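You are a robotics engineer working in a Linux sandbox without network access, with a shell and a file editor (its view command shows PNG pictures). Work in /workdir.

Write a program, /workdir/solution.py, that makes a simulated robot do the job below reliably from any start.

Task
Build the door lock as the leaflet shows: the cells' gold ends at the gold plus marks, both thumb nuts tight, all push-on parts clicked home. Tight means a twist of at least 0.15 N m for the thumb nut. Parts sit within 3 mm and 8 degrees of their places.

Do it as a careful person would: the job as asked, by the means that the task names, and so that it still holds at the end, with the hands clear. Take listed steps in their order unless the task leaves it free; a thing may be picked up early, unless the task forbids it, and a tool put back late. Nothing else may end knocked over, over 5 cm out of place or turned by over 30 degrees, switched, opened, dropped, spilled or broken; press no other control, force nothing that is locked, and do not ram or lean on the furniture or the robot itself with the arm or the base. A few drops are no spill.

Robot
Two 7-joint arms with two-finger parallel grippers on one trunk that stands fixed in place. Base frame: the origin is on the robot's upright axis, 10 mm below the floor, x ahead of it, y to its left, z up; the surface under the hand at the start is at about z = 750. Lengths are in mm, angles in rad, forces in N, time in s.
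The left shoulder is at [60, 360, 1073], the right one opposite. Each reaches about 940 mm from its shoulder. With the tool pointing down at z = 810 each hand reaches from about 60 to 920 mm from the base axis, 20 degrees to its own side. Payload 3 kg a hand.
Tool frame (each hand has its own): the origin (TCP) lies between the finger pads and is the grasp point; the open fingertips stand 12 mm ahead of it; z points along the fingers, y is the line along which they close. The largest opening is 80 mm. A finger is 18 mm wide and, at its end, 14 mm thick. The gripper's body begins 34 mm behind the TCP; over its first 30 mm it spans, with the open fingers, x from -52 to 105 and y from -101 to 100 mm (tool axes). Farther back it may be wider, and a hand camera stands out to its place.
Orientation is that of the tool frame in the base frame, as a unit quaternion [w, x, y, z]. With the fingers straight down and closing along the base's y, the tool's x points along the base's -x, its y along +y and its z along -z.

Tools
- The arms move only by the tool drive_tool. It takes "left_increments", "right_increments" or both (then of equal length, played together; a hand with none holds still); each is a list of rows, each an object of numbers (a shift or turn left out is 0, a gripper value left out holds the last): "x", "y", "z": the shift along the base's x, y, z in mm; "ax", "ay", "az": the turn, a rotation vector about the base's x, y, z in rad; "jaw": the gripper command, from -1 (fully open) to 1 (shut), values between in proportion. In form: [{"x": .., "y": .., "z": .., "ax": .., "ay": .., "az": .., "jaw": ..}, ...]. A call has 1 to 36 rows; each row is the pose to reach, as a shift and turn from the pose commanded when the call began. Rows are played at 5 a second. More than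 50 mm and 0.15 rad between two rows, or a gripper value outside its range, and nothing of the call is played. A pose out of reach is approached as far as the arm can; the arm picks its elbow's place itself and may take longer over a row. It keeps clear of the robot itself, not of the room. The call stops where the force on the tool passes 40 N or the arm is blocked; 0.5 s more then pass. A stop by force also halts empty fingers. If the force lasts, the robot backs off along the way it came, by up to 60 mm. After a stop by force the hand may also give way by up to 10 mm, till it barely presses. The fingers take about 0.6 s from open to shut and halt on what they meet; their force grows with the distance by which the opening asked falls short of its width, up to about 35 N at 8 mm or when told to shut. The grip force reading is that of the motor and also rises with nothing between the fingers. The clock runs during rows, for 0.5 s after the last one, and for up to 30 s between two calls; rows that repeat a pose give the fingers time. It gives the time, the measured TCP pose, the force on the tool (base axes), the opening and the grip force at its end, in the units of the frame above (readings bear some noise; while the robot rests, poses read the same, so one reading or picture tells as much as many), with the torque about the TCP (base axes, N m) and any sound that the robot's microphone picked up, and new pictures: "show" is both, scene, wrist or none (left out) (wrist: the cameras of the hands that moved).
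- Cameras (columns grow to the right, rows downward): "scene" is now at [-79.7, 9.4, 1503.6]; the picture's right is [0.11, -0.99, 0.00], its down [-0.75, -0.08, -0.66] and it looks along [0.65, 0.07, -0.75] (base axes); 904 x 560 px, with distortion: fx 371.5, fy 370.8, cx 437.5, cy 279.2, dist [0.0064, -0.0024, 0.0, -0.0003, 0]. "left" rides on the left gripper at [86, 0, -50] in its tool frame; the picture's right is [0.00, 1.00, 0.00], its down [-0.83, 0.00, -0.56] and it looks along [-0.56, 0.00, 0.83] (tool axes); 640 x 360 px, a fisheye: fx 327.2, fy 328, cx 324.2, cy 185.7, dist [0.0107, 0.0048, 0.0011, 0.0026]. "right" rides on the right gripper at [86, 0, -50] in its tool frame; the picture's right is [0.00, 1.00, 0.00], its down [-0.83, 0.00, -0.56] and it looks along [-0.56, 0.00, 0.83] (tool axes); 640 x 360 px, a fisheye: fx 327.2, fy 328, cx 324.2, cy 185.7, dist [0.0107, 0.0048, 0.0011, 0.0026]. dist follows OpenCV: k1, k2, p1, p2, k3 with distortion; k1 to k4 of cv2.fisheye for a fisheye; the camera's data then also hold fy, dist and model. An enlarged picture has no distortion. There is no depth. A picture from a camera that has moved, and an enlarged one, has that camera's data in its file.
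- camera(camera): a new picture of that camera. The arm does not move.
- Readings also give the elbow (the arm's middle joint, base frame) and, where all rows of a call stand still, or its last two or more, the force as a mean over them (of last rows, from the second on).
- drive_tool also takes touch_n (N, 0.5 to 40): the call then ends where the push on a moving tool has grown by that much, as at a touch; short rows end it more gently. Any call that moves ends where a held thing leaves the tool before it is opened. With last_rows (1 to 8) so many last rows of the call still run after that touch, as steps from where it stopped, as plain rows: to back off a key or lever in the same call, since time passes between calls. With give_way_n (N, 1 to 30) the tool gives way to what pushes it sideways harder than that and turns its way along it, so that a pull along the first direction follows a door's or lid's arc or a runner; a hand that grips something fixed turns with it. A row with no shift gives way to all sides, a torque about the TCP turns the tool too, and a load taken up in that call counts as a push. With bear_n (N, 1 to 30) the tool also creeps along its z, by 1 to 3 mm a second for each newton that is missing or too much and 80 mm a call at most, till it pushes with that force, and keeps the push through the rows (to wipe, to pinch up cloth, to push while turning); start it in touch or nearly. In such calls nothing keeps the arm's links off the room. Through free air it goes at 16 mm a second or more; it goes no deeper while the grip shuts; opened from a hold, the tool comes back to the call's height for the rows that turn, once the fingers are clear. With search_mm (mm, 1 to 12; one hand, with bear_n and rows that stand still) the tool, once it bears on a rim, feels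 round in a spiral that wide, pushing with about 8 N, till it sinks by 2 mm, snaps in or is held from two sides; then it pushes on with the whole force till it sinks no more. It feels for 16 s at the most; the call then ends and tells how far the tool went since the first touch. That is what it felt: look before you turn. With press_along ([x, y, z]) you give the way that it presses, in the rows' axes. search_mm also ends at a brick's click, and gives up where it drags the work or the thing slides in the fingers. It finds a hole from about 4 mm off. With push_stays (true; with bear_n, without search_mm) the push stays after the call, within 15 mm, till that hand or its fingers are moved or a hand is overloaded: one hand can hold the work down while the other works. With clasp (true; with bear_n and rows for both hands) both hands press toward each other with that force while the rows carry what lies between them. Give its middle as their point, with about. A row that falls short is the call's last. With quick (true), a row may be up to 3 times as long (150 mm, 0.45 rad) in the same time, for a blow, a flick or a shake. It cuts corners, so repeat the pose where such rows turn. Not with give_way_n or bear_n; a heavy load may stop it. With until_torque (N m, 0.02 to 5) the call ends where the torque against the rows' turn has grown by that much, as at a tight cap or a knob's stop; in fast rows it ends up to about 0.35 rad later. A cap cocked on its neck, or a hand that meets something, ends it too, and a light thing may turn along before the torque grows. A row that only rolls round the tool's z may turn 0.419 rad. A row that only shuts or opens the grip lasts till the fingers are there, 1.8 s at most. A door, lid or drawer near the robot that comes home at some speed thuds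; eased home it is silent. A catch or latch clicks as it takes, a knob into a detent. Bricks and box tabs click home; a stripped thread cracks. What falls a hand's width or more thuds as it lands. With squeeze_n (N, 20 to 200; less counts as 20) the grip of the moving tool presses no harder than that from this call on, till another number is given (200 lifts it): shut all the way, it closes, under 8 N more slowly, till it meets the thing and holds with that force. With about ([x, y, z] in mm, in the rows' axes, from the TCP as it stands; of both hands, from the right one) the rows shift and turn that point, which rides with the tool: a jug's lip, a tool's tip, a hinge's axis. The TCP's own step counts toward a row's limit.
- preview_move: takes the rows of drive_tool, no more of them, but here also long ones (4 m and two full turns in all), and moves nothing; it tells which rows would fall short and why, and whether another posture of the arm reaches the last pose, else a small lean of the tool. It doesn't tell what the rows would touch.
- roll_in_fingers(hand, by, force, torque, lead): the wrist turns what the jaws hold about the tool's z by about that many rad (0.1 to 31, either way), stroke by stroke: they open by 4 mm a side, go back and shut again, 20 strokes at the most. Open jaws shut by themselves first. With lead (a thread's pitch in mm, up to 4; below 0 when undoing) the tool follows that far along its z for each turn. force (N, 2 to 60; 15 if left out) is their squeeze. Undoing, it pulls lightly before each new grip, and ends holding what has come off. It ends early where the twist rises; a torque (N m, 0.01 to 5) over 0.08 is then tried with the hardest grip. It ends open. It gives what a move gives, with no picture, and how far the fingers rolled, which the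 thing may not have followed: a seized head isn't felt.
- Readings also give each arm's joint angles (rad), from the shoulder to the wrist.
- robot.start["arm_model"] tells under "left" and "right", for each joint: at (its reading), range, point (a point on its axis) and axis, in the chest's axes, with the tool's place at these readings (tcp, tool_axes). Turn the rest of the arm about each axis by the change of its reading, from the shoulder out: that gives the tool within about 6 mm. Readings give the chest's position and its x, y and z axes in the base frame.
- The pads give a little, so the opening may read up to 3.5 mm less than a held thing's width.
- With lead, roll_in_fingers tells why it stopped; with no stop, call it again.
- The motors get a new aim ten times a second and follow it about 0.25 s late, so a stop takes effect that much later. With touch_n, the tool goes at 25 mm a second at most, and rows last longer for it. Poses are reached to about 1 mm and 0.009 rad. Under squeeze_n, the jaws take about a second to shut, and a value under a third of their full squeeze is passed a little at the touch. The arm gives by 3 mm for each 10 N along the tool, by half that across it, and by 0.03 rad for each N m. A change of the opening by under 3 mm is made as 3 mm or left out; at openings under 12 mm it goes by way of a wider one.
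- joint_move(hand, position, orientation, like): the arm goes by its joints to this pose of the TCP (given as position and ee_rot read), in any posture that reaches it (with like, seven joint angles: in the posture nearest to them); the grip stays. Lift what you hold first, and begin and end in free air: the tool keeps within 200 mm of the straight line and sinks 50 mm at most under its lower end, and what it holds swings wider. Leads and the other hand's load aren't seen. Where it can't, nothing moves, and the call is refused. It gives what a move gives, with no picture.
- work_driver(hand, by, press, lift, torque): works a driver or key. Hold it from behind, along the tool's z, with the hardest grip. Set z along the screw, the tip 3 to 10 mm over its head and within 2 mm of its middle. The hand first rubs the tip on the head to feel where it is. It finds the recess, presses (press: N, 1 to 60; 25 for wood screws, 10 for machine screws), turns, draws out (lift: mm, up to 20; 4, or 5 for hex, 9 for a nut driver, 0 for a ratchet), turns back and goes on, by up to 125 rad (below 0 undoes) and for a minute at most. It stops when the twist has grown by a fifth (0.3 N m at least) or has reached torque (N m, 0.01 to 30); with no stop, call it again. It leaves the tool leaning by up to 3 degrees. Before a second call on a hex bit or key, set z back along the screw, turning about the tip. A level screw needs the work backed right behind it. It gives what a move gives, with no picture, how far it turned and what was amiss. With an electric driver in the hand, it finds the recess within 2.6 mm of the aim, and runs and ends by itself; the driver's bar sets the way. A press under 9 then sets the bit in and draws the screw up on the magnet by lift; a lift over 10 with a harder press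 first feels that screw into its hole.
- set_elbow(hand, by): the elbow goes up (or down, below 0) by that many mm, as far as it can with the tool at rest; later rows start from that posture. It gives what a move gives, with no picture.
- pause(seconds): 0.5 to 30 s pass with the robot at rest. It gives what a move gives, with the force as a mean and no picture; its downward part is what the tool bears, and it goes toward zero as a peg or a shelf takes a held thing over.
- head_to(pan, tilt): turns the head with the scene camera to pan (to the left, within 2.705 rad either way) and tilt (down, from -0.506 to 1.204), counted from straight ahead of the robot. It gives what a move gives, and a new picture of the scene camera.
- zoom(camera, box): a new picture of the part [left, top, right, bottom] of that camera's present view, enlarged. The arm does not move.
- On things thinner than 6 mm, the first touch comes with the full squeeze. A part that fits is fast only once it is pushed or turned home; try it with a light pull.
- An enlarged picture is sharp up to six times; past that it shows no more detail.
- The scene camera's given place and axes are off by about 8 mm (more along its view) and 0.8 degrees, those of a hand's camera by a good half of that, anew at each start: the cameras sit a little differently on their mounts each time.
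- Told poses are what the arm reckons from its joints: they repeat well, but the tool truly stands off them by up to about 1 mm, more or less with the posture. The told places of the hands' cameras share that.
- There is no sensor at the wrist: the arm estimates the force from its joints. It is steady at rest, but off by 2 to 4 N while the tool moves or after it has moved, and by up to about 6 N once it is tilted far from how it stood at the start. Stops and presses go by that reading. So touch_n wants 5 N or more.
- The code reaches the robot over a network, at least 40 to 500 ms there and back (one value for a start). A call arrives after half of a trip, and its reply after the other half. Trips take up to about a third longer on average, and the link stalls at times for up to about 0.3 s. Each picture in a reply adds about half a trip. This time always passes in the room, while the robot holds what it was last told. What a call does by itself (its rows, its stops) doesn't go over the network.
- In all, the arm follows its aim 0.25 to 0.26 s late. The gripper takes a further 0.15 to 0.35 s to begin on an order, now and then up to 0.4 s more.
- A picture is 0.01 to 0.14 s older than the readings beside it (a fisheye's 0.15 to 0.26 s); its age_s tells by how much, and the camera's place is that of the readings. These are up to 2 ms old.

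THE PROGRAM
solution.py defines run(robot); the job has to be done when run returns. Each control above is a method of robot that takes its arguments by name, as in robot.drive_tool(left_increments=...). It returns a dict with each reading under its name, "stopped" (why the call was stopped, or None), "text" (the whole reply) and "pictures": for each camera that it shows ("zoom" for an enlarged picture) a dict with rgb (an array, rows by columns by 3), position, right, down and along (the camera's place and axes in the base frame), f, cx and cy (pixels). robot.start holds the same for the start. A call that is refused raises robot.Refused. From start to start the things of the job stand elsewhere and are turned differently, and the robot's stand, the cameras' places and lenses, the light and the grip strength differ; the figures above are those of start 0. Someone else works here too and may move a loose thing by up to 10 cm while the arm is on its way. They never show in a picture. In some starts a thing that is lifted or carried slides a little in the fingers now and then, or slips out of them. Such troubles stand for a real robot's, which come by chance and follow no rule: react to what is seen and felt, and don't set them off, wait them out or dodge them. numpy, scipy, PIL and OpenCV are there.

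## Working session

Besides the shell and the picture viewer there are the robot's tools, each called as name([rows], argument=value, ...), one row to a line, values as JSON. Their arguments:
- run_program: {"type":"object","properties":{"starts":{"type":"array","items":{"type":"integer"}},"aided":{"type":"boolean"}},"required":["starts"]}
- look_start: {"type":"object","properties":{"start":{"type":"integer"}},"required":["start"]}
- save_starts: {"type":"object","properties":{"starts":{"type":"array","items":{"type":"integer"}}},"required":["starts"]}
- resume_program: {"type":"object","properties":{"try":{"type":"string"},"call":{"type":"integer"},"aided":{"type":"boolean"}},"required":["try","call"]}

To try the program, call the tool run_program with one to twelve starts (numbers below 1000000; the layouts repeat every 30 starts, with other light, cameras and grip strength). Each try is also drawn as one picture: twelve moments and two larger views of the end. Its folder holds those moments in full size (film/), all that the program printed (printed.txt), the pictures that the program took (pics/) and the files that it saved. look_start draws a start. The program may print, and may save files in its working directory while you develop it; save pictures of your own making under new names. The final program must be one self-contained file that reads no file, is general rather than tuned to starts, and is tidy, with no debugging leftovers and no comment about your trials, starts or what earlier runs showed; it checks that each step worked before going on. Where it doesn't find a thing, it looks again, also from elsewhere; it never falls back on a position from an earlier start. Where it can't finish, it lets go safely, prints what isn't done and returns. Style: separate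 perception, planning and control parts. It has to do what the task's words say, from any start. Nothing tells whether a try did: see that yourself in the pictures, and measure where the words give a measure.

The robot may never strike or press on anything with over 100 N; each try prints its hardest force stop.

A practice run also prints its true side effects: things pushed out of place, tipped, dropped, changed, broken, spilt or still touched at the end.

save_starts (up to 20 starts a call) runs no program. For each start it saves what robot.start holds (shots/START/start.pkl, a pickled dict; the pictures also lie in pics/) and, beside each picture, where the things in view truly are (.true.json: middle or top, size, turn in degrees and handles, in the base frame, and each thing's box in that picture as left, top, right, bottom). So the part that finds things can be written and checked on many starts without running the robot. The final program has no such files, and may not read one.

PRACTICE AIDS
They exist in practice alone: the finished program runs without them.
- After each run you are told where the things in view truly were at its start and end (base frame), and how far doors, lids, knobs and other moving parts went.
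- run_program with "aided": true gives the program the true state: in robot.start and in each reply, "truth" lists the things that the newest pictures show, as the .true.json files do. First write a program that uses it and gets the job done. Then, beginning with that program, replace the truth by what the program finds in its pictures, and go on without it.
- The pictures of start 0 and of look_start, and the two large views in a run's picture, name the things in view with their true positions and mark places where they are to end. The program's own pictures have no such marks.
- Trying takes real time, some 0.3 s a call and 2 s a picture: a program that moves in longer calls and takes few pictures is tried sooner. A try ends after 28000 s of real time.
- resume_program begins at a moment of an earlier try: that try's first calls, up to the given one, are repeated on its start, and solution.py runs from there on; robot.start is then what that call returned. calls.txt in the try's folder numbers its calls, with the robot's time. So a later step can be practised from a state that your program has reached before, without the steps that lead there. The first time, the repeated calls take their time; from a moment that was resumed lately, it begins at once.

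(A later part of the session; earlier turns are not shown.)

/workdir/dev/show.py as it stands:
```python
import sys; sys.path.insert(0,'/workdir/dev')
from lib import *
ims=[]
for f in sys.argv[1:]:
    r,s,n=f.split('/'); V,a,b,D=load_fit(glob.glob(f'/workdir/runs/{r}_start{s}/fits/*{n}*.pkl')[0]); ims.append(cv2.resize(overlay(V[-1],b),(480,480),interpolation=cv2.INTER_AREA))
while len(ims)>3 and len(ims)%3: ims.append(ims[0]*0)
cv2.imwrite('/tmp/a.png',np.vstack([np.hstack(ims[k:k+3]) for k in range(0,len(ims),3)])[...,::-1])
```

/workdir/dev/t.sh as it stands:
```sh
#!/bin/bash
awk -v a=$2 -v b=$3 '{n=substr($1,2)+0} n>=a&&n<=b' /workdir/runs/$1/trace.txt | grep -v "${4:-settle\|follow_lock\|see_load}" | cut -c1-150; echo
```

```bash
cd /workdir && cat src/c_parts.py; python dev/show.py 037/156/0677_cover 037/156/0725_cover 037/156/0731_spot 037/156/0734_take 037/156/0736_see 037/156/0756_follow
```

```text
# The lock at its nominal size; all its parts share one scale, which is measured. A part's origin is
# under its middle. In the case, x points to the cells' end and y to the deadbolt's side.

FLOOR, RIM, COVER_TOP = 4.2, 13.5, 28.2
STUDS, PITCH = ((-90, -43), (6, 8)), 0.8
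CELL_ROWS, CELL_MIDDLE, MARK_OFFSET = (36, 54, 72, 90), -22, 18


def case_shape():
    shape = Shape(2.0).box(-104.9, 104.7, -57.4, 57.1, 0.2, FLOOR, 1.2, "foot")
    walls = [(-104.9, 104.7, 54.7, 57.1), (-104.9, 104.7, -57.4, -55), (102.2, 104.7, -55, 55),
             (-104.9, -102.4, -55, 22.9), (-104.9, -102.4, 48.7, 55), (17.6, 23.5, -55, 55)]
    for wall in walls:
        shape.box(*wall, FLOOR, RIM, 0.4, "top")
    shape.mark(-102.4, 17.6, -55, 54.7, FLOOR)
    for k, x in enumerate(CELL_ROWS):
        plus, minus = CELL_MIDDLE + MARK_OFFSET * (-1) ** k, CELL_MIDDLE - MARK_OFFSET * (-1) ** k
        shape.mark(x - 6.5, x + 6.5, plus - 5.8, plus + 5.8, FLOOR).mark(x - 4.6, x + 4.6, minus - 1.25, minus + 1.25, FLOOR)
    ribs = [(-37.9, -18, -29.7, -27.8, 10.3), (-37.9, -18, -53.8, -51.8, 10.3), (-43.2, -41, -47.2, -33.9, 10.3),
            (64.1, 67, 24.2, 41.8, 9.6), (93.2, 96.1, 24.2, 41.8, 9.6),
            (70.3, 89.9, 20.1, 23, 9.6), (70.3, 89.9, 43.1, 46, 9.6),
            (25.7, 101.5, 4.1, 7, 15), (25.7, 101.5, -51, -48.8, 15)]
    ribs += [(x - 1.2, x + 1.2, -39.9, -4.1, 10.9) for x in range(27, 100, 18)]
    ribs += [(x - 1.6, x + 1.6, y - 1.6, y + 1.6, 19.4) for x, y in product((26.4, 99.6), (-53.3, 53.3))]
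    for *outline, top in ribs:
        shape.box(*outline, FLOOR, top, 0.4, "top sides seam")
    for x, y in ((-92, 36), (-58, 36), (-58, -2), (-21.5, -2), (-3.55, -20.5)):
        shape.rod(x, y, 2.5, FLOOR, 16.4, 1.2)
    for x in (-31, 7):
        shape.rod(x, 36, 4.2, FLOOR, 7.6).rod(x, 36, 2.5, 7.6, 14.6, 1.2)
    for x, y in STUDS:
        shape.rod(x, y, 4.9, FLOOR, 24.8).rod(x, y, 2.5, 24.8, 38.1, 1.2)
    for x, y, outer, inner in ((-64.1, -42.2, 8.5, 6.5), (41.9, 32.6, 12.8, 10.7)):
        shape.rod(x, y, outer, FLOOR, 8.6, 0.3, solid=False).circle(x, y, 8.6, inner, Z, -1, 0.3)
    return shape


WHOLE = "top sides foot"


def board_shape():
    shape = Shape(1.0).box(-25, 25, -14, 14, 0, 2, 0.3, "top foot").box(-7.5, 7.5, -7, 7, 2, 12.5, 0.6, WHOLE)
    shape.box(-22, -4, -13.1, -8.4, 2, 6.15, 0.4, WHOLE)
    for side in (-1, 1):
        shape.circle(19 * side, 0, 2, 3.15, Z, -1, 0.2).circle(19 * side, 0, 0, 3.15, -Z)
        for x in 4.25 + 5 * np.arange(4):
            shape.mark(x - 1.07, x + 1.07, 10.5 * side - 1.8, 10.5 * side + 1.8, 2)
    return shape


def bolt_shape():
    shape = Shape(1.0).box(-40, 30, -11.5, 11.5, 0, 10.4, 0.4, WHOLE).box(-7.5, 7.5, -5.3, 5.3, 10.4, 19, 0.5)
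    shape.line((-32.4, -11.5, 10.4), (-32.4, 11.5, 10.4))
    for x in (-17, 17):
        shape.circle(x, 0, 10.4, 3, Z, -1, 0.2).circle(x, 0, 0, 3, -Z)
    return shape


def gear_shape(count, root, root_width, hub):
    return Shape(0.8).gear(count, root, root + 2.87, root_width, 1.5, 5.9).rod(0, 0, hub, 5.9, 19, 0.8)


def lying(radius, middle=0.0):
    """Lays a rod along x, with its top end ahead."""
    return pose((-middle, 0, radius), turn(Y * np.pi / 2))


def motor_shape():
    shape = Shape(1.0).box(-12.6, -9.05, -9.9, 9.9, 0.5, 15.5, 1.2, WHOLE).box(-12, 8.4, -9.9, 9.9, 0, 16, 4.2, WHOLE)
    shape.rows += Shape(0.8).rod(0, 0, 3.85, 13, 27.55).placed(lying(7.8)).rows
    return shape.box(8, 27, -2.6, 2.6, 5.2, 10.4, show="")


def cover_shape(half_length, handle_x, handle_y, handle_top):
    shape = Shape(1.5).box(-half_length, half_length, -57.5, 57.5, 0, 14.65, 0.4, WHOLE)
    return shape.box(handle_x - 18, handle_x + 18, handle_y - 6.5, handle_y + 6.5, 14.65, handle_top, 1.3, WHOLE)


def gear_cover_shape():
    shape = cover_shape(62.6, 5.85, -31.2, 25).mark(-8.3, 20, -35, -27.4, 25)
    for x, y, radius in ((-47.55, -43, 3.06), (48.5, 8, 3.06), (-15.45, -2, 6.17), (30.6, 36, 4.5)):
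        shape.circle(x, y, 14.65, radius)
    return shape


def knurled_shape(radius, bottom, shoulder, top_radius, top):
    shape = Shape(0.8).rod(0, 0, radius, bottom, shoulder, 0, "sides foot").circle(0, 0, top, top_radius)
    return shape.rod(0, 0, top_radius - 1, bottom, top, show="")


def nut_shape():
    shape = knurled_shape(10.9, 3.4, 10.8, 10.32, 11.6).circle(0, 0, 11.6, 2.95)
    return shape.rod(0, 0, 7.2, 0, 3.4, 0, "sides foot").circle(0, 0, 0, 3.7, -Z)


def knob_shape():
    return knurled_shape(16.9, 1, 15, 15.7, 16.05).circle(0, 0, 0, 15.7, -Z).circle(0, 0, 0, 5.5, -Z)


def cell_shape():
    shape = Shape(1.0).rod(0, 0, 7.08, -24.45, 24.45, 0.8, WHOLE).circle(0, 0, -24.45, 4.8, -Z).band(9.6, 7.08)
    return shape.placed(lying(7.08))


SENSOR_RADIUS, SENSOR_LENGTH, SENSOR_CHAMFER = 6.0, 17.7, 1.15
ROUND = 0.0


@dataclass(frozen=True, eq=False)
class Kind:
    name: str
    shape: Shape
    symmetry: float             # the turn after which it fits its seat again
    patches: dict               # places on its upper side, by their colour
    width: float                # between the fingers when they close along its y; 0 where they may not
    length: float               # the same along its x
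    tips: float                 # height of the fingertips in the deepest of those grips
    rises: tuple = (0, 1.8, 3.6)    # by how much they may be higher
    holds: tuple = ((0, 0),)    # where those grips may be
    teeth: int = 0
    postures: tuple = (0,)      # the tilts at which it usually rests on the table
    stand: float = 0            # how high above the table it usually lies
    two_faced: bool = False     # whether it looks much the same upside down
    shiny: bool = False         # whether it mirrors what is round it, so that its colour tells little

    @property
    def repeat(self):
        """The turn after which it looks the same again."""
        return FULL_TURN / self.teeth if self.teeth else self.symmetry

    def alike(self, body, wanted):
        """Of the bodies that look like this one, that which is turned most nearly as the wanted pose."""
        def spun(body):
            axis, repeat = self.shape.frame[:3, 2], 0 if self is CELL else self.repeat
            step = body.pose[:3, :3].T @ wanted[:3, :3]
            spin = yaw_of(self.shape.frame[:3, :3].T @ step @ self.shape.frame[:3, :3])
            return body.turned(turn(body.pose[:3, :3] @ axis * (spin - wrap(spin, repeat) if repeat else spin)))

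        bodies = map(spun, [body, body.flipped()] if self.two_faced else [body])
        return min(bodies, key=lambda body: norm(offset(body.pose, wanted)[3:]))


CASE = Kind("case", case_shape(), FULL_TURN,
            {"grey": grid((-80, -45, -10), (-15, 20), FLOOR), "black": grid(CELL_ROWS, (-28, -16), FLOOR)},
            width=9.8, length=9.8, tips=7, rises=(0, 3, 7, 10), holds=STUDS[1:])
BOARD = Kind("circuit board", board_shape(), FULL_TURN,
             {"green": grid((-22, -13, 13, 22), (6,), 2) + grid((13, 22), (-6,), 2),
              "black": ring(4, 12.5), "white": grid((-18, -13), (-10.8,), 6.15)},
             width=14, length=15, tips=3.8, holds=((0, 0), (0, 2.5)))
BOLT = Kind("deadbolt", bolt_shape(), FULL_TURN,
            {"grey": grid((-26, 25), (-7, 0, 7), 10.4), "gold": grid((-36,), (-7, 0, 7), 10.4)},
            width=10.6, length=15, tips=12)
YELLOW_GEAR = Kind("yellow gear", gear_shape(16, 8.7, 2.9, 6.2).circle(0, 0, 19, 2.92, Z, -1), ROUND,
                   {"gold": ring(4.6, 19) + ring(7.5, 5.9)}, width=12.4, length=12.4, tips=8, teeth=16)
WHITE_GEAR = Kind("white gear", gear_shape(22, 12.9, 3.15, 6.7).circle(0, 0, 19, 2.92, Z, -1), ROUND,
                  {"white": ring(5, 19) + ring(10.5, 5.9)}, width=13.4, length=13.4, tips=8, teeth=22)
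BLACK_GEAR = Kind("black gear", gear_shape(32, 19.4, 3.45, 6.7).rod(0, 0, 5.5, 19, 26, 0.3).rod(0, 0, 3.9, 26, 36.65, 1.2),
                  ROUND, {"black": ring(10, 5.9) + ring(17, 5.9)}, width=13.4, length=13.4, tips=8, teeth=32)
SENSOR = Kind("sensor", Shape(0.8).rod(0, 0, SENSOR_RADIUS, 0, SENSOR_LENGTH, 2.0, WHOLE), ROUND,
              {"red": ring(3, SENSOR_LENGTH) + ring(5.4, 5) + ring(5.4, 12)},
              width=12, length=12, tips=8.3, postures=(0, np.pi / 2), two_faced=True)
MOTOR = Kind("motor", motor_shape(), FULL_TURN,
             {"grey": grid((-5, 3), (-4, 4), 16), "red": grid((-11,), (-5, 0, 5), 15.3), "white": grid((19, 24), (0,), 11)},
             width=20, length=0, tips=7.2, two_faced=True)
GEAR_COVER = Kind("gear cover", gear_cover_shape(), FULL_TURN,
                  {"black": grid((0, 25, 50), (-10, 20, 48), 14.65), "blue": grid((-3, 6, 15), (-31.2,), 25)},
                  width=13, length=36, tips=16.3, holds=((5.85, -31.2),))
NUT = Kind("thumb nut", nut_shape(), ROUND, {"grey": ring(7, 11.6)}, width=21.8, length=21.8, tips=3, shiny=True)
BUTTON = Kind("button", Shape(0.8).rod(0, 0, 10.47, 3.3, 12.55, 1.2, WHOLE).rod(0, 0, 4, 0, 3.3, 0.3, "sides foot"), ROUND,
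              {"green": ring(7, 12.55)}, width=21, length=21, tips=5)
KNOB = Kind("knob", knob_shape(), ROUND, {"gold": ring(12, 16.05) + ring(4, 16.05)}, width=33.8, length=33.8, tips=5)
RELAY = Kind("relay", Shape(0.8).box(-12.35, 12.35, -9.35, 9.35, 0, 16.9, 0.9, WHOLE), HALF_TURN,
             {"blue": grid((-9, 0, 9), (-6, 6), 16.9)}, width=18.7, length=24.7, tips=9.4, two_faced=True)
BUZZER = Kind("buzzer", Shape(0.8).rod(0, 0, 10, 0, 15.85, 1.35, WHOLE).circle(0, 0, 15.85, 6.5), ROUND,
              {"black": ring(8.2, 15.9), "gold": ring(3.5, 15.9)}, width=19.8, length=19.8, tips=8.4)
CELL = Kind("cell", cell_shape(), FULL_TURN,
            {"green": grid((-19, -8, 3), (-1, 1), 14.2), "gold": grid((14, 20), (-1, 1), 14.2)},
            width=0, length=50, tips=8, holds=((0, 0), (0, -3.5), (0, 3.5)), stand=2.8)
CELL_COVER = Kind("battery cover", cover_shape(41.85, 0, 0, 24), HALF_TURN,
                  {"black": grid((-30, 0, 30), (-45, -25, 25, 45), 14.65) + grid((-10, 0, 10), (0,), 24)},
                  width=13, length=36, tips=16.3)

LOOSE, TIGHT, SNAP, THREAD = "loose", "tight", "snap", "thread"


@dataclass(frozen=True, eq=False)
class Seat:
    kind: Kind
    place: tuple        # x, y, z and yaw in the case
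    entry: float        # how far above its place the part first meets the lock
    inside: float       # how near to its place it comes without force once it has found the way in
    fit: str = LOOSE
    short: float = 0    # by how much the fingers that hold it have to stay short of its place
    swerve: float = 0   # by how much, along the case's x, it has to keep off a higher neighbour on its way down

    def pose_in(self, lock):
        return lock.pose @ flat_pose(*np.multiply(self.place[:3], lock.scale), *self.place[3:])


def leaflet_seats(plus_ends):
    """The seats in the leaflet's order. plus_ends tells for each cell's row whether its plus mark is toward +y or -y."""
    return [Seat(BOARD, (-12, 36, 7.8), 7, 2.5, short=2),
            Seat(BOLT, (-75, 36, FLOOR), 12.5, 2.5),
            Seat(YELLOW_GEAR, (-3.55, -20.5, FLOOR), 12.5, 2.5, short=2),
            Seat(WHITE_GEAR, (-21.5, -2, FLOOR), 12.5, 2.5, short=2),
            Seat(BLACK_GEAR, (-58, -2, FLOOR), 12.5, 2.5, short=2),
            Seat(SENSOR, (-64.1, -42.2, FLOOR), 5, 3.2, SNAP, short=2.5),
            Seat(MOTOR, (-28, -40.75, FLOOR), 6.5, 5.2, SNAP, short=3.5),
            Seat(GEAR_COVER, (-42.5, 0, 14.2), 16, 2.5),
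            *(Seat(NUT, (*stud, 29.9), 9, 7, THREAD) for stud in STUDS),
            Seat(BUTTON, (-12, 36, 25.3), 4, 3, SNAP),
            Seat(KNOB, (-58, -2, 30.3), 11, 5, SNAP),
            Seat(RELAY, (80.1, 33, FLOOR), 5.5, 4.2, SNAP, short=2.5),
            Seat(BUZZER, (41.9, 32.6, FLOOR), 4.5, 3.2, SNAP, short=2.5),
            *(Seat(CELL, (x, CELL_MIDDLE, FLOOR, end * np.pi / 2), 11, 8.3, TIGHT, short=4)
              for x, end in zip(CELL_ROWS, plus_ends)),
            Seat(CELL_COVER, (63, 0, 14), 7, 4, SNAP, swerve=2.5)]


FINGERTIP = 12.0        # how far the fingertips stand ahead of the TCP
PAD_HALF_WIDTH = 8.8


def fingers_shape(opening):
    """The fingers in the tool's frame, with those of their edges that the hand's camera sees well."""
    shape = Shape(0.7)
    for side in (-1, 1):
        def at(x, out, z):
            return x, side * (opening / 2 + out), z
        shape.box(-8.5, 8.5, *sorted(side * (opening / 2 + np.array([0, 13.9]))), -5, 9.5, show="")
        shape.box(-10, 10, *sorted(side * (opening / 2 + np.array([8, 27]))), -40, -8, show="")
        for out in (9.3, 14.2):
            shape.line(at(8.8, out, -4), at(8.8, out, 8), X, X)
        shape.line(at(8.8, 2, 9.85), at(8.8, 11, 9.85), X, X).line(at(-8.8, 1.5, -5.3), at(-8.8, 6, -5.3), X, X)
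    return shape
```

View /tmp/a.png

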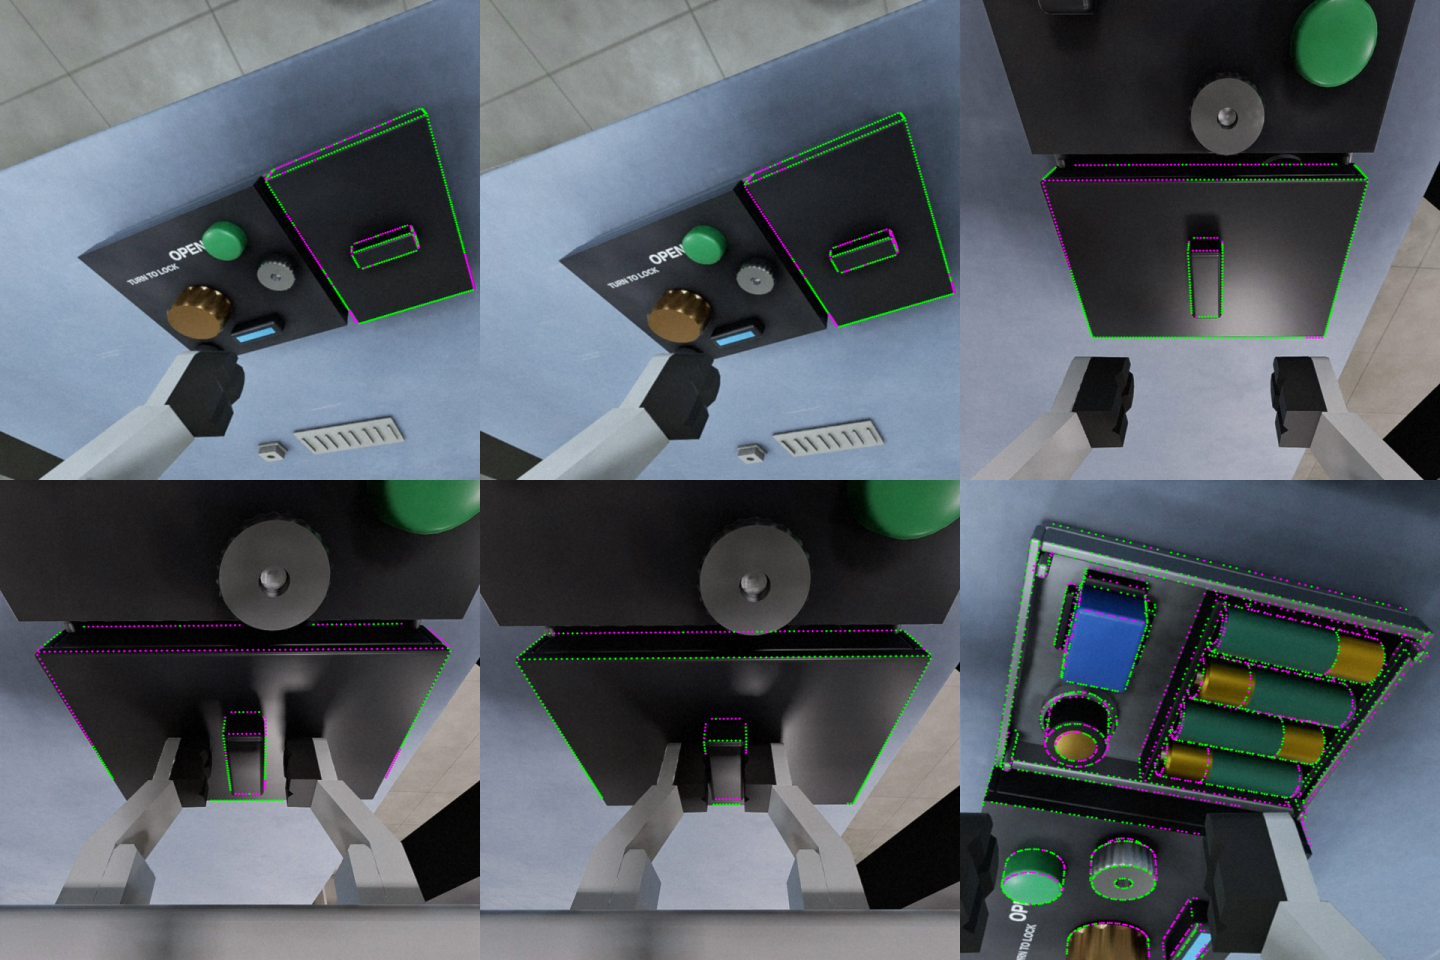

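```bash
cd /workdir; grep -n "== 1[08]\|== 11" runs/036_start156/trace.txt; dev/t.sh 036_start156 640 680 settle; grep -n -B12 -A12 "pop" runs/036_start156/trace.txt | head -40 | cut -c1-200
```

```text
281:#424 738s == 10 button real 972
305:#446 772s == 11 knob real 1012
475:#660 1087s == 18 battery cover real 1412
#640 1065s        over [ 0.1  0.2 14.9]
#641 1068s        lower 17.9 True [ 0.4 -0.3  7.5] [ 0.1 -1.4  1.3]
#641 1068s      sunk cell True [ 0.4 -0.3  7.5]
#644 1071s      follow_lock lock [-0.1  0.2  0.4] [1 0 4] sup 0.59
#644 1071s      follow_lock lock [-0.1  0.2  0.4] [1 0 4] sup 0.59
#647 1077s        lower 17.0 True [-0.7  0.8  7.2] [-0.4  0.3  1.3]
#656 1084s        press 33.0 None [-0.9  0.9 -0.4] [-0.1  1.   2.7]
#659 1087s      follow_lock lock [ 0.5 -0.5  0.3] [ 2  2 -4] sup 0.56
#659 1087s      follow_lock lock [-0.8  0.4  0.3] [ 3  3 15] sup 0.56
#660 1087s      inspect cell [-0.1 -1.4 -0.3] [ 4 -3  9] sup 0.91
#660 1087s      inspect cell [-0.1 -1.6 -0.3] [ 1 -2  4] sup 0.92
#660 1087s == 18 battery cover real 1412
#660 1087s   move battery cover right [881. -99. 737.] -> [740.  80. 737.] lean 0.7 cost 6.6 weak 0.0 w 38 tilt 0.0 0.0
#663 1094s      spot battery cover [ 0.6 -2.   0.6] 2 sup 0.8 col 0.93
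#666 1098s      take battery cover [ 0.1  0.1 -0.6] [-1  0 -1] sup 0.85
#668 1100s      see_load battery cover [0.1 0.1 0. ] [-3 -4  0] sup 0.9
#668 1100s      see_load battery cover [0.1 0.  0. ] [-3 -5  0] sup 0.9
#668 1100s      see_load battery cover [ 0.2  0.  -0. ] [-4 -5  0] sup 0.91
#668 1100s      took True width -0.8 29.9
#671 1112s        lower 28.6 True [  0.4  -0.6 -25.7] [-0.1  0.1  1. ]
#672 1112s      see_load battery cover [ 0.1 -0.   0.2] [ -1 -10   1] sup 0.93
#672 1112s      see_load battery cover [ 0.  -0.   0.3] [ 0 -9  1] sup 0.94
#672 1112s      see_load battery cover [ 0.1 -0.   0.3] [ 0 -9  1] sup 0.93
#674 1115s   move battery cover left [740.  79. 737.] -> seat lean 0.0 cost 2.1 weak 0.0 w 14 tilt 0.0 0.0
#679 1131s      spot battery cover [ 1.4 -0.6 -2.4] -1 sup 0.84 col 0.73

286-#432 751s      see_load button [ 0.3 -0.2  0.1] [  2 -14   0] sup 0.95
287-#432 751s      see_load button [ 0.6 -0.2 -0.2] [  4 -10   1] sup 0.95
288-#432 751s      took True width -1.4 29.9
289-#435 760s      see_load button [0.4 0.2 0. ] [ 0 -3  0] sup 0.91
290-#435 760s      see_load button [0.2 0.2 0.2] [-1 -7  0] sup 0.92
291-#435 760s      see_load button [0.4 0.2 0. ] [ 0 -4 -1] sup 0.92
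292-#436 760s      follow_lock lock [0.  0.7 0.4] [ 3 -1  2] sup 0.71
293-#436 760s      follow_lock lock [-0.2 -0.2  0.4] [ 3 -1  2] sup 0.71
294-#437 764s        over [-0.5  0.1  6.9]
295-#438 766s        lower 9.9 True [-0.3 -0.1  1.2] [ 0.2 -0.5  2. ]
296-#438 766s      sunk button True [-0.3 -0.1  1.2]
297-#441 768s    ! drive_tool heard: snap
298:#442 769s    ! drive_tool heard: pop
299-#442 770s        press 33.0 None [-0.5 -0.2 -1.5] [ 0.9 -1.   1.4]
300-#443 770s    ! drive_tool heard: snap
301-#445 772s      follow_lock lock [ 0.2 -0.1  0.3] [ 3 -2  0] sup 0.76
302-#445 772s      follow_lock lock [ 0.2 -0.1  0.3] [ 3 -2  0] sup 0.76
303-#446 772s      inspect button [-0.2  0.1  0.1] [ 0 -1  0] sup 0.96
304-#446 772s      inspect button [-0.3  0.   0.2] [0 0 0] sup 0.96
305-#446 772s == 11 knob real 1012
306-#446 772s   move knob left [568. 121. 737.] -> seat lean 0.0 cost 1.1 weak 0.0 w 36 tilt 0.0 0.0
307-#448 781s      settle right [-0.58 -0.54  0.18  2.46  0.09  1.22 -0.46] [-0.07 -0.56 -0.26  2.47 -0.15  1.21 -0.24]
308-#451 787s      spot knob [ 0.  -0.3 -1.8] -1 sup 0.81 col 0.5
309-#454 790s      take knob [-0.1 -0.3 -0.5] [0 0 1] sup 0.84
310-#456 792s      see_load knob [-0.1 -0.2 -0. ] [ 1 -6  0] sup 0.73
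--
491-#684 1136s      see_load battery cover [-0.2  0.2 -0.2] [ 3 -6  2] sup 0.94
492-#684 1136s      see_load battery cover [-0.2  0.2 -0.2] [ 3 -6  2] sup 0.94
493-#684 1136s      see_load battery cover [-0.2  0.2 -0.2] [ 3 -6  2] sup 0.93
494-#684 1136s      took True width -0.8 30.7
495-#684 1136s      sighting 60.0
496-#687 1142s      see_load battery cover [-0.1 -0.2  0.2] [-1  2 -1] sup 0.84
497-#687 1142s      see_load battery cover [-0.1 -0.2  0.2] [-1  2 -1] sup 0.84
498-#687 1142s      see_load battery cover [-0.1 -0.2  0.2] [-1  2 -1] sup 0.84
499-#688 1142s      follow_lock lock [-1.3  0.2 -0.9] [ 0  1 -1] sup 0.5
500-#688 1142s      follow_lock lock [-1.4  0.2 -0.4] [ 0 -1  4] sup 0.45
501-#689 1146s        over [-0.3  0.8  9.8]
502-#690 1148s        lower 12.8 True [-0.2 -0.3  5.8] [-0.5  0.1  0.5]
503:#691 1148s    ! drive_tool heard: pop
504-#691 1166s        feel 0 None [-4.3  6.8  1. ] [-5.6 -8.5  8. ] ['the left tool went since the first touch: [-4.2, 6.7, -4.1]']
```

```bash
cd /workdir && cat src/g_scene.py src/d_view.py
```

```text
class Scene:
    """What is known of the table: the lock as far as it is built, the loose parts, and all else that stands there."""

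    def __init__(self):
        self.level, self.scale = 750.0, None
        self.lock = None
        self.seats, self.filled = [], {}        # filled holds the yaw in the case of each seated part
        self.loose, self.clutter, self.leaflet = [], [], []
        self.held = None
        self.stray = None                       # a part that may have fallen, as it was last seen
        self.tried = []                         # the tool's poses in the grips since a seat was last filled
        self.table_rim = np.array(grid((300, 900), (-600, 600), self.level))

    def lock_kind(self):
        """The case together with the parts in it."""
        members, patches = [], {}
        placed = [(seat.kind, flat_pose(*seat.place[:3], yaw)) for seat, yaw in self.filled.items()]
        for kind, frame in [(CASE, np.eye(4))] + placed:
            members.append(kind.shape.placed(frame))
            for name in CASE.patches:
                patches.setdefault(name, []).extend(apply(frame, np.reshape(kind.patches.get(name, []), (-1, 3))))
        return replace(CASE, shape=Group(members), patches=patches)

    def _remodel(self):
        self.lock.kind = self.lock_kind()
        self.lock.body = replace(self.lock.body, shape=self.lock.kind.shape)

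    def fill(self, seat, part, yaw):
        self.filled[seat], self.stray, self.tried = yaw, None, []
        self.loose.remove(part)
        self._remodel()

    def lose(self, part):
        """Notes that the part may have fallen or been moved. The lock is large enough to be found in any survey."""
        if part is not self.lock:
            self.stray = part

    def empty(self, seat):
        """Counts the seat's part as a stray one. If it should have clicked, it may be upside down."""
        body = self.seated(seat)
        self.stray = Part(seat.kind, body.flipped() if seat.fit == SNAP else body)
        del self.filled[seat]
        self._remodel()

    def adopt(self, seat):
        """Counts the stray part as seated if it lies in the seat."""
        miss = offset(seat.pose_in(self.lock.body), self.stray.body.pose)
        askew = wrap(miss[5], seat.kind.symmetry) if seat.kind.symmetry else 0.0
        high = miss[2] > (2 if seat.fit == LOOSE else seat.entry)
        if self.stray.body.is_upright and norm(miss[:2]) < 2 and abs(askew) < 0.06 and not high:
            self.fill(seat, self.stray, offset(self.lock.body.pose, self.stray.body.pose)[5] - askew)

    def follow_lock(self, view, point):
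        """Notes where exactly the lock is, by a view of it round the point. Returns whether it showed."""
        frame, lock = pose(point), self.lock.body
        lock = lock.at(flat_pose(*lock.position[:2], self.level, yaw_of(lock.pose)))
        guesses = [lock.at(nudged(frame, np.r_[0, 0, 0, Z * yaw]) @ inverse(frame) @ lock.pose) for yaw in np.arange(-5, 6) * 0.02]
        fits = [fit_body([view], guess, (1.5, 1.5, 0.7, 0.003, 0.003, 0.015), frame)
                for guess in (lock, search_level(view, guesses, 10)[0][1])]
        body = fits[1][0] if fits[1][1] > fits[0][1] + 0.01 else fits[0][0]
        if likeness([view], body) < 0.43:
            return False
        lock = body.at(flat_pose(*body.position, yaw_of(body.pose)))
        self.lock.body = lock.at(shifted(lock.pose, point - lock.to_world(body.to_own(point))))
        return True

    def seated(self, seat):
        """The body of the part that fills the seat."""
        lock = self.lock.body
        place = flat_pose(*np.multiply(seat.place[:3], lock.scale), self.filled[seat])
        return Body(seat.kind.shape, lock.pose @ place, lock.scale)

    def neighbours(self, seat):
        """The bodies of the lock other than the seat's own part."""
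        return [replace(self.lock.body, shape=CASE.shape)] + [self.seated(other) for other in self.filled if other is not seat]

    def take_in(self, view):
        """Finds everything anew in a view of the whole table."""
        survey = Survey(view, self.level)
        scales = [self.scale] if self.scale else (0.92, 0.96, 1, 1.04, 1.08)
        locks = survey.find([self.lock_kind()], scales)
        wanted = [seat.kind for seat in self.seats if seat not in self.filled]
        covers = [kind for kind in wanted if kind in (GEAR_COVER, CELL_COVER)]
        self.loose = survey.find(covers, scales) + survey.find([kind for kind in wanted if kind not in covers], scales)
        self.clutter, self.leaflet, self.table_rim = survey.clutter(), survey.leaflet, survey.table_rim
        self.lock = locks[0] if locks else self.lock

    def parts_for(self, seat):
        """The parts that can fill the seat. A stray one has to be dealt with before all others."""
        parts = [part for part in self.loose if part.kind is seat.kind]
        return [self.stray] if self.stray else sorted(parts, key=lambda part: -part.merit)

    def doubles(self):
        """The loose parts of which one may be the stray one: those of its kind, unless one of these is missing."""
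        parts = [part for part in self.loose if part.kind is self.stray.kind]
        return parts if len(parts) == sum(seat.kind is self.stray.kind for seat in self.seats if seat not in self.filled) else []

    def hideouts(self):
        """The places to look for the stray part, the likeliest first."""
        def by_distance(points):
            return sorted(points, key=lambda point: norm(point - last))

        last, places = self.stray.body.middle, []
        sighted = [part.body.middle for part in self.doubles()]
        unexplained = [body.middle for body in self.clutter]
        in_lock = self.lock.body.to_world(grid((-70, 0, 70), (-28, 28), 0))
        for place in by_distance(sighted)[:1] + by_distance([*unexplained, *in_lock, last]):
            if all(norm((place - other)[:2]) > 25 for other in places):
                places.append(np.r_[place[:2], self.level + 15])
        return places

    def found(self, part):
        """Notes where the stray part is."""
        if self.doubles():
            self.loose.remove(min(self.doubles(), key=lambda double: norm(double.body.middle - part.body.middle)))
        if part.body.is_upright:
            part.body = part.body.levelled()
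        self.loose.append(part)
        self.stray = part

    def bodies(self, but=None):
        """What stands on the table."""
        return [part.body for part in [self.lock] + self.loose if part not in (None, but, self.held)] + self.clutter + self.leaflet

    def around(self, part):
        """The bodies that a hand at the part has to mind; what the part rests on is below the fingers."""
        outline = part.body.skin[::5]
        return [body for body in self.bodies() if body not in self.clutter or body.distance(outline) > 5]

# =====================================================================================
# Perception
# =====================================================================================

@dataclass
class Camera:
    """How a camera truly sits on its mount, and how white looks to it."""
    mount_error: np.ndarray = field(default_factory=lambda: np.zeros(6))
    white: np.ndarray = field(default_factory=lambda: np.full(3, 230.0))


class View:
    """An enlarged picture, which has no distortion, its camera's pose, and the bodies known to block the sight."""

    def __init__(self, picture, camera, blockers=()):
        axes = np.array([picture["right"], picture["down"], picture["along"]], float).T
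        self.told = pose(picture["position"], Rotation.from_matrix(axes).as_matrix())
        self.picture, self.camera, self.blockers = picture, camera, blockers
        self.pose = nudged(self.told, camera.mount_error)
        self.rgb = picture["rgb"]
        self.f = picture["f"]
        self.centre = np.array([picture["cx"], picture["cy"]])
        self.size = np.array(self.rgb.shape[1::-1])

    @property
    def eye(self):
        return self.pose[:3, 3]

    @cached_property
    def smooth(self):
        return cv2.GaussianBlur(self.rgb.astype(np.float32), (0, 0), 1.0)

    def around(self, point, radius):
        """The part of the view within radius mm of the point."""
        middle, half = np.clip(self.project(point), 0, self.size), radius / self.pixel_size(point) + 8
        (left, top), (right, bottom) = np.clip([middle - half, middle + half], 0, self.size).astype(int)
        cx, cy = self.centre - (left, top)
        return View(dict(self.picture, rgb=self.rgb[top:bottom, left:right], cx=cx, cy=cy), self.camera, self.blockers)

    def behind(self, *bodies):
        return View(self.picture, self.camera, (*self.blockers, *bodies))

    def moved(self, shift):
        return View(dict(self.picture, position=self.told[:3, 3] + shift), self.camera, self.blockers)

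    def project(self, points, camera=None):
        local = apply(inverse(self.pose if camera is None else camera), points)
        return local[..., :2] / np.maximum(local[..., 2:], 1.0) * self.f + self.centre

    def on_level(self, pixels, height, up=Z):
        """The points at that height along up which show at the pixels."""
        pixels = (np.asarray(pixels, float) - self.centre) / self.f
        rays = np.concatenate([pixels, np.ones_like(pixels[..., :1])], axis=-1) @ self.pose[:3, :3].T
        return self.eye + rays * (height - self.eye @ up) / (rays @ up)[..., None]

    def pixel_size(self, points):
        return apply(inverse(self.pose), points)[..., 2] / self.f

    def contains(self, pixels, margin=3):
        return np.all((pixels > margin) & (pixels < self.size - 1 - margin), axis=-1)

    def colours(self, pixels):
        grid = np.atleast_2d(pixels).astype(np.float32)
        grid = grid[None] if grid.ndim == 2 else grid
        found = cv2.remap(self.smooth, grid[..., 0], grid[..., 1], cv2.INTER_LINEAR, borderMode=cv2.BORDER_REPLICATE)
        return found.reshape(*np.shape(pixels)[:-1], 3)

    def shows(self, body, own):
        """Which of these points of the body are in sight."""
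        points = body.to_world(own)
        seen = self.contains(self.project(points))
        for blocker, margin in [(blocker, 1.0) for blocker in self.blockers] + [(body, -0.25)]:
            seen[seen] = ~blocker.hides(points[seen], self.eye, margin)
        return seen

    def edges_of(self, body, most=2000):
        """The body's edge points in sight: their rows in the shape, own places, pixels and normals in the picture."""
        own, tangent, seen = body.shape.outline(body.to_own(self.eye))
        seen[seen] = self.shows(body, own[seen])
        rows = np.flatnonzero(seen)
        rows = rows[np.linspace(0, len(rows) - 1, min(most, len(rows))).round().astype(int)]
        own, tangent = own[rows], tangent[rows]
        pixels = self.project(body.to_world(own))
        along = unit(self.project(body.to_world(own + 0.1 * tangent)) - pixels)
        return rows, own, pixels, along[:, ::-1] * (1, -1)


@dataclass
class Matches:
    """Edge points of a body, each with the nearby edge that a view shows."""
    view: View
    rows: np.ndarray
    own: np.ndarray
    normals: np.ndarray
    found: np.ndarray
    weights: np.ndarray
    pixel_size: np.ndarray

    def misses(self, body, camera=None):
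        """How far, in mm, each edge point lies off its edge."""
        pixels = self.view.project(body.to_world(self.own), camera)
        return np.sum((pixels - self.found) * self.normals, axis=1) * self.pixel_size


def match_edges(view, body, reach):
    """Searches across each edge of the body, by about reach mm, for a step in colour."""
    rows, own, pixels, normals = view.edges_of(body)
    pixel_size = view.pixel_size(body.to_world(own))
    if len(rows) == 0:
        return Matches(view, rows, own, normals, pixels, np.zeros(0), pixel_size)
    spread = np.maximum(reach / pixel_size, 1.2)[:, None]
    half = int(min(2 * np.median(spread), 60)) + 3
    steps = np.arange(-half - 1, half + 2)
    track = pixels[:, None] + steps[None, :, None] * normals[:, None]
    along = (normals[:, ::-1] * (1, -1))[:, None]
    profile = sum(view.colours(track + k * along) for k in (-1.5, 0, 1.5)) / 3
    step = np.linalg.norm(profile[:, 2:] - profile[:, :-2], axis=2) / 2
    strength = step / (step + 3.0)
    peak = (step[:, 1:-1] > step[:, :-2]) & (step[:, 1:-1] >= step[:, 2:])
    merit = peak * strength[:, 1:-1] ** 2 * np.exp(-0.5 * (steps[2:-2] / spread) ** 2)
    each, best = np.arange(len(rows)), merit.argmax(axis=1)
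    before, top, after = (step[each, best + k] for k in range(3))
    shift = steps[best + 2] + np.clip(0.5 * (after - before) / (2 * top - before - after + 1e-6), -0.5, 0.5)
    found = pixels + shift[:, None] * normals
    weights = strength[each, best + 1] ** 2 * (merit[each, best] > 0.01) * view.contains(found)
    return Matches(view, rows, own, normals, found, weights, pixel_size)


EDGE_NOISE = 0.35      # mm; well above a single point's noise, since neighbours err alike


def robust_step(misses_at, weights, reach, values, spreads, centre=0.0):
    """One damped Gauss-Newton step on values, which are known beforehand to lie within spreads of centre."""
    spreads = np.asarray(spreads, float)
    misses = misses_at(values)
    slopes = np.array([(misses_at(values + 1e-3 * spread * direction) - misses) / 1e-3
                       for spread, direction in zip(spreads, np.eye(len(values)))]).T
    change = np.zeros(len(values))
    for _ in range(4):
        left = misses + slopes @ change
        weight = weights / (1 + (left / (0.5 * reach)) ** 2) ** 2 / EDGE_NOISE ** 2
        normal = slopes.T @ (slopes * weight[:, None]) + np.eye(len(values))
        change = -np.linalg.solve(normal, slopes.T @ (weight * misses) + (values - centre) / spreads)
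    return values + change * spreads


def support(matches, body, tolerance=0.3):
    """The share of the body's edges in sight that the pictures bear out."""
    count = sum(len(m.rows) for m in matches)
    near = [np.abs(m.misses(body)) < np.maximum(tolerance, 1.2 * m.pixel_size) for m in matches]
    return sum(np.sum((m.weights > 0.1) & close) for m, close in zip(matches, near)) / max(count, 20)


def edge_profiles(matches, steps):
    """How clearly an edge runs along each edge point at each step, in mm, across it."""
    across, along = matches.normals[:, None], matches.normals[:, None, ::-1] * (1, -1)
    track = matches.found[:, None] + (steps / matches.pixel_size[:, None])[..., None] * across
    rise, stray = (np.sum((matches.view.colours(track + way) - matches.view.colours(track - way)) ** 2, axis=2) / 4
                   for way in (across, along))
    whole = rise + stray + 1e-6
    level = 2.0 + 0.5 * gaussian_filter1d(np.sqrt(whole), 3, axis=1)
    return (rise / whole) ** 3 * whole / (whole + level ** 2)


def expected_edges(view, body, most):
    """Matches that take each edge to be just where the body has it."""
    rows, own, pixels, normals = view.edges_of(body, most)
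    return Matches(view, rows, own, normals, pixels, np.ones(len(rows)), view.pixel_size(body.to_world(own)))


def clarity(view, body):
    """How clearly, on the whole, the view shows edges that run along those of the body."""
    edges = expected_edges(view, body, 400)
    return edge_profiles(edges, np.linspace(-0.3, 0.3, 5)).max(axis=1).mean() if len(edges.rows) > 10 else 0.0


def likeness(views, body):
    """How well the views bear out the body's edges, both by where they run and by how clear they are."""
    share = support([match_edges(view, body, 0.3) for view in views], body)
    return (share + np.mean([clarity(view, body) for view in views])) / 2


def best_basin(views, moved, change, spreads, scatter):
    """Climbs the edge profiles from many changes scattered round this one, and returns the best that it comes to."""
    matches = [m for m in (expected_edges(view, moved(change), 500 // len(views)) for view in views) if len(m.rows)]
    if not matches:
        return change
    slopes = np.array([np.concatenate([m.misses(moved(change + 1e-3 * step)) for m in matches]) / 1e-3
                       for step in np.diag(spreads)]).T
    doubt = max(scatter * norm(slopes) / np.sqrt(len(slopes)), 1.2)
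    steps = np.linspace(-3.5, 3.5, 81) * doubt
    pitch, apart = steps[1] - steps[0], steps[:, None] - steps
    profiles = np.vstack([edge_profiles(m, steps) for m in matches])
    trials = scatter * np.random.default_rng(0).normal(size=(300, len(spreads))) * np.linspace(0, 1.5, 300)[:, None]

    def read(table):
        return table[np.arange(len(table)), np.clip(np.round(trials @ slopes.T / pitch).astype(int) + 40, 0, 80)]

    for blur in np.geomspace(0.8 * doubt, max(0.25, 1.3 * pitch), 12):
        kernel = np.exp(-0.5 * (apart / blur) ** 2) * pitch / (2.5 * blur)
        strength = profiles @ kernel
        pull = profiles @ (kernel * apart) / (strength + 0.05)
        trust = 50 / (len(slopes) * blur ** 2)
        normal = 0.6 * trust * slopes.T @ slopes + np.eye(len(spreads))
        trials += np.linalg.solve(normal, (trust * read(pull) @ slopes - trials - change / spreads).T).T
    merit = 150 * read(strength).mean(axis=1) - 0.5 * np.sum((trials + change / spreads) ** 2, axis=1)
    return change + trials[merit.argmax()] * spreads


def fit_body(views, body, spreads, frame=None):
    """Moves the body onto its edges in the views. Returns the body and its support.

    It may shift and turn by about spreads, along and about the axes of frame. A seventh spread frees its size.
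    """
    frame = pose(body.position) if frame is None else frame
    in_frame = inverse(frame) @ body.pose

    def moved(change):
        return Body(body.shape, nudged(frame, change) @ in_frame, body.scale * (1 + sum(change[6:])))

    spreads, change = np.array(spreads, float), np.zeros(len(spreads))
    for scatter in (1.0, 0.4):
        change = best_basin(views, moved, change, spreads, scatter)
    for reach in (0.6, 0.4, 0.3, 0.3):
        matches = [match_edges(view, moved(change), reach) for view in views]
        change = robust_step(lambda c: np.concatenate([m.misses(moved(c)) for m in matches]),
                             np.concatenate([m.weights for m in matches]), reach, change, spreads)
    return moved(change), support(matches, moved(change))


class EdgeMap:
    """How clearly each place of a view lies on an edge of each direction, at a coarser pixel size."""
    DIRECTIONS = 8

    def __init__(self, view, shrink, reach):
        self.view, self.shrink = view, max(shrink, 1.0)
        self.reach = int(reach / self.shrink) + 1
        image = cv2.GaussianBlur(view.rgb.astype(np.float32), (0, 0), max(0.5 * self.shrink, 0.8))
        image = cv2.resize(image, None, fx=1 / self.shrink, fy=1 / self.shrink, interpolation=cv2.INTER_LINEAR)
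        across, down = (cv2.Scharr(image, cv2.CV_32F, *order) / 32 for order in ((1, 0), (0, 1)))
        whole = np.sqrt(np.sum(across ** 2 + down ** 2, axis=2)) + 1e-6
        level = 3.0 + 0.6 * cv2.GaussianBlur(whole, (0, 0), 2.5)
        layers = []
        for angle in np.arange(self.DIRECTIONS) * np.pi / self.DIRECTIONS:
            part = np.linalg.norm(across * np.cos(angle) + down * np.sin(angle), axis=2)
            layers.append(np.pad((part / whole) ** 8 * whole ** 2 / (whole ** 2 + level ** 2), (self.reach, self.reach + 2)))
        self.layers = np.array(layers, np.float32)

    def _cells(self, body, most):
        """The layer, column and row of each of the body's edge points in sight."""
        _, _, pixels, normals = self.view.edges_of(body, most)
        layers = np.round(np.arctan2(normals[:, 1], normals[:, 0]) / np.pi * self.DIRECTIONS) % self.DIRECTIONS
        return np.c_[layers, np.round((pixels + 0.5) / self.shrink - 0.5)].astype(int)

    def _tally(self, layers, cells):
        """The mean of the layers over the cells, for each shift within the reach."""
        side = 2 * self.reach + 1
        total = np.zeros((side, side), np.float32)
        for layer, u, v in cells:
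            total += layers[layer, v:v + side, u:u + side]
        return total / max(len(cells), 20)

    def scores(self, body):
        """How well the body's edges are borne out at each shift within the reach."""
        return self._tally(self.layers, self._cells(body, 160))

    def scan(self, body, up):
        """Slides the body, at right angles to up, as far as the reach. Returns the best score and the body there."""
        own, scores = self.view.edges_of(body)[1], self.scores(body)
        v, u = np.unravel_index(scores.argmax(), scores.shape)
        middle = body.to_world(own.mean(axis=0)) if len(own) else body.middle
        pixel = self.view.project(middle) + (np.array([u, v]) - self.reach) * self.shrink
        return scores[v, u], body.at(shifted(body.pose, self.view.on_level(pixel, middle @ up, up) - middle))


def search_level(view, bodies, radius, grain=0.7, up=Z):
    """Tries each body, slid on its level by up to radius mm. Returns (score, body) pairs, the best first."""
    pixel_size = view.pixel_size(bodies[0].middle)
    edge_map = EdgeMap(view, grain / pixel_size, radius / pixel_size)
    return sorted((edge_map.scan(body, up) for body in bodies), key=lambda found: -found[0])
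```

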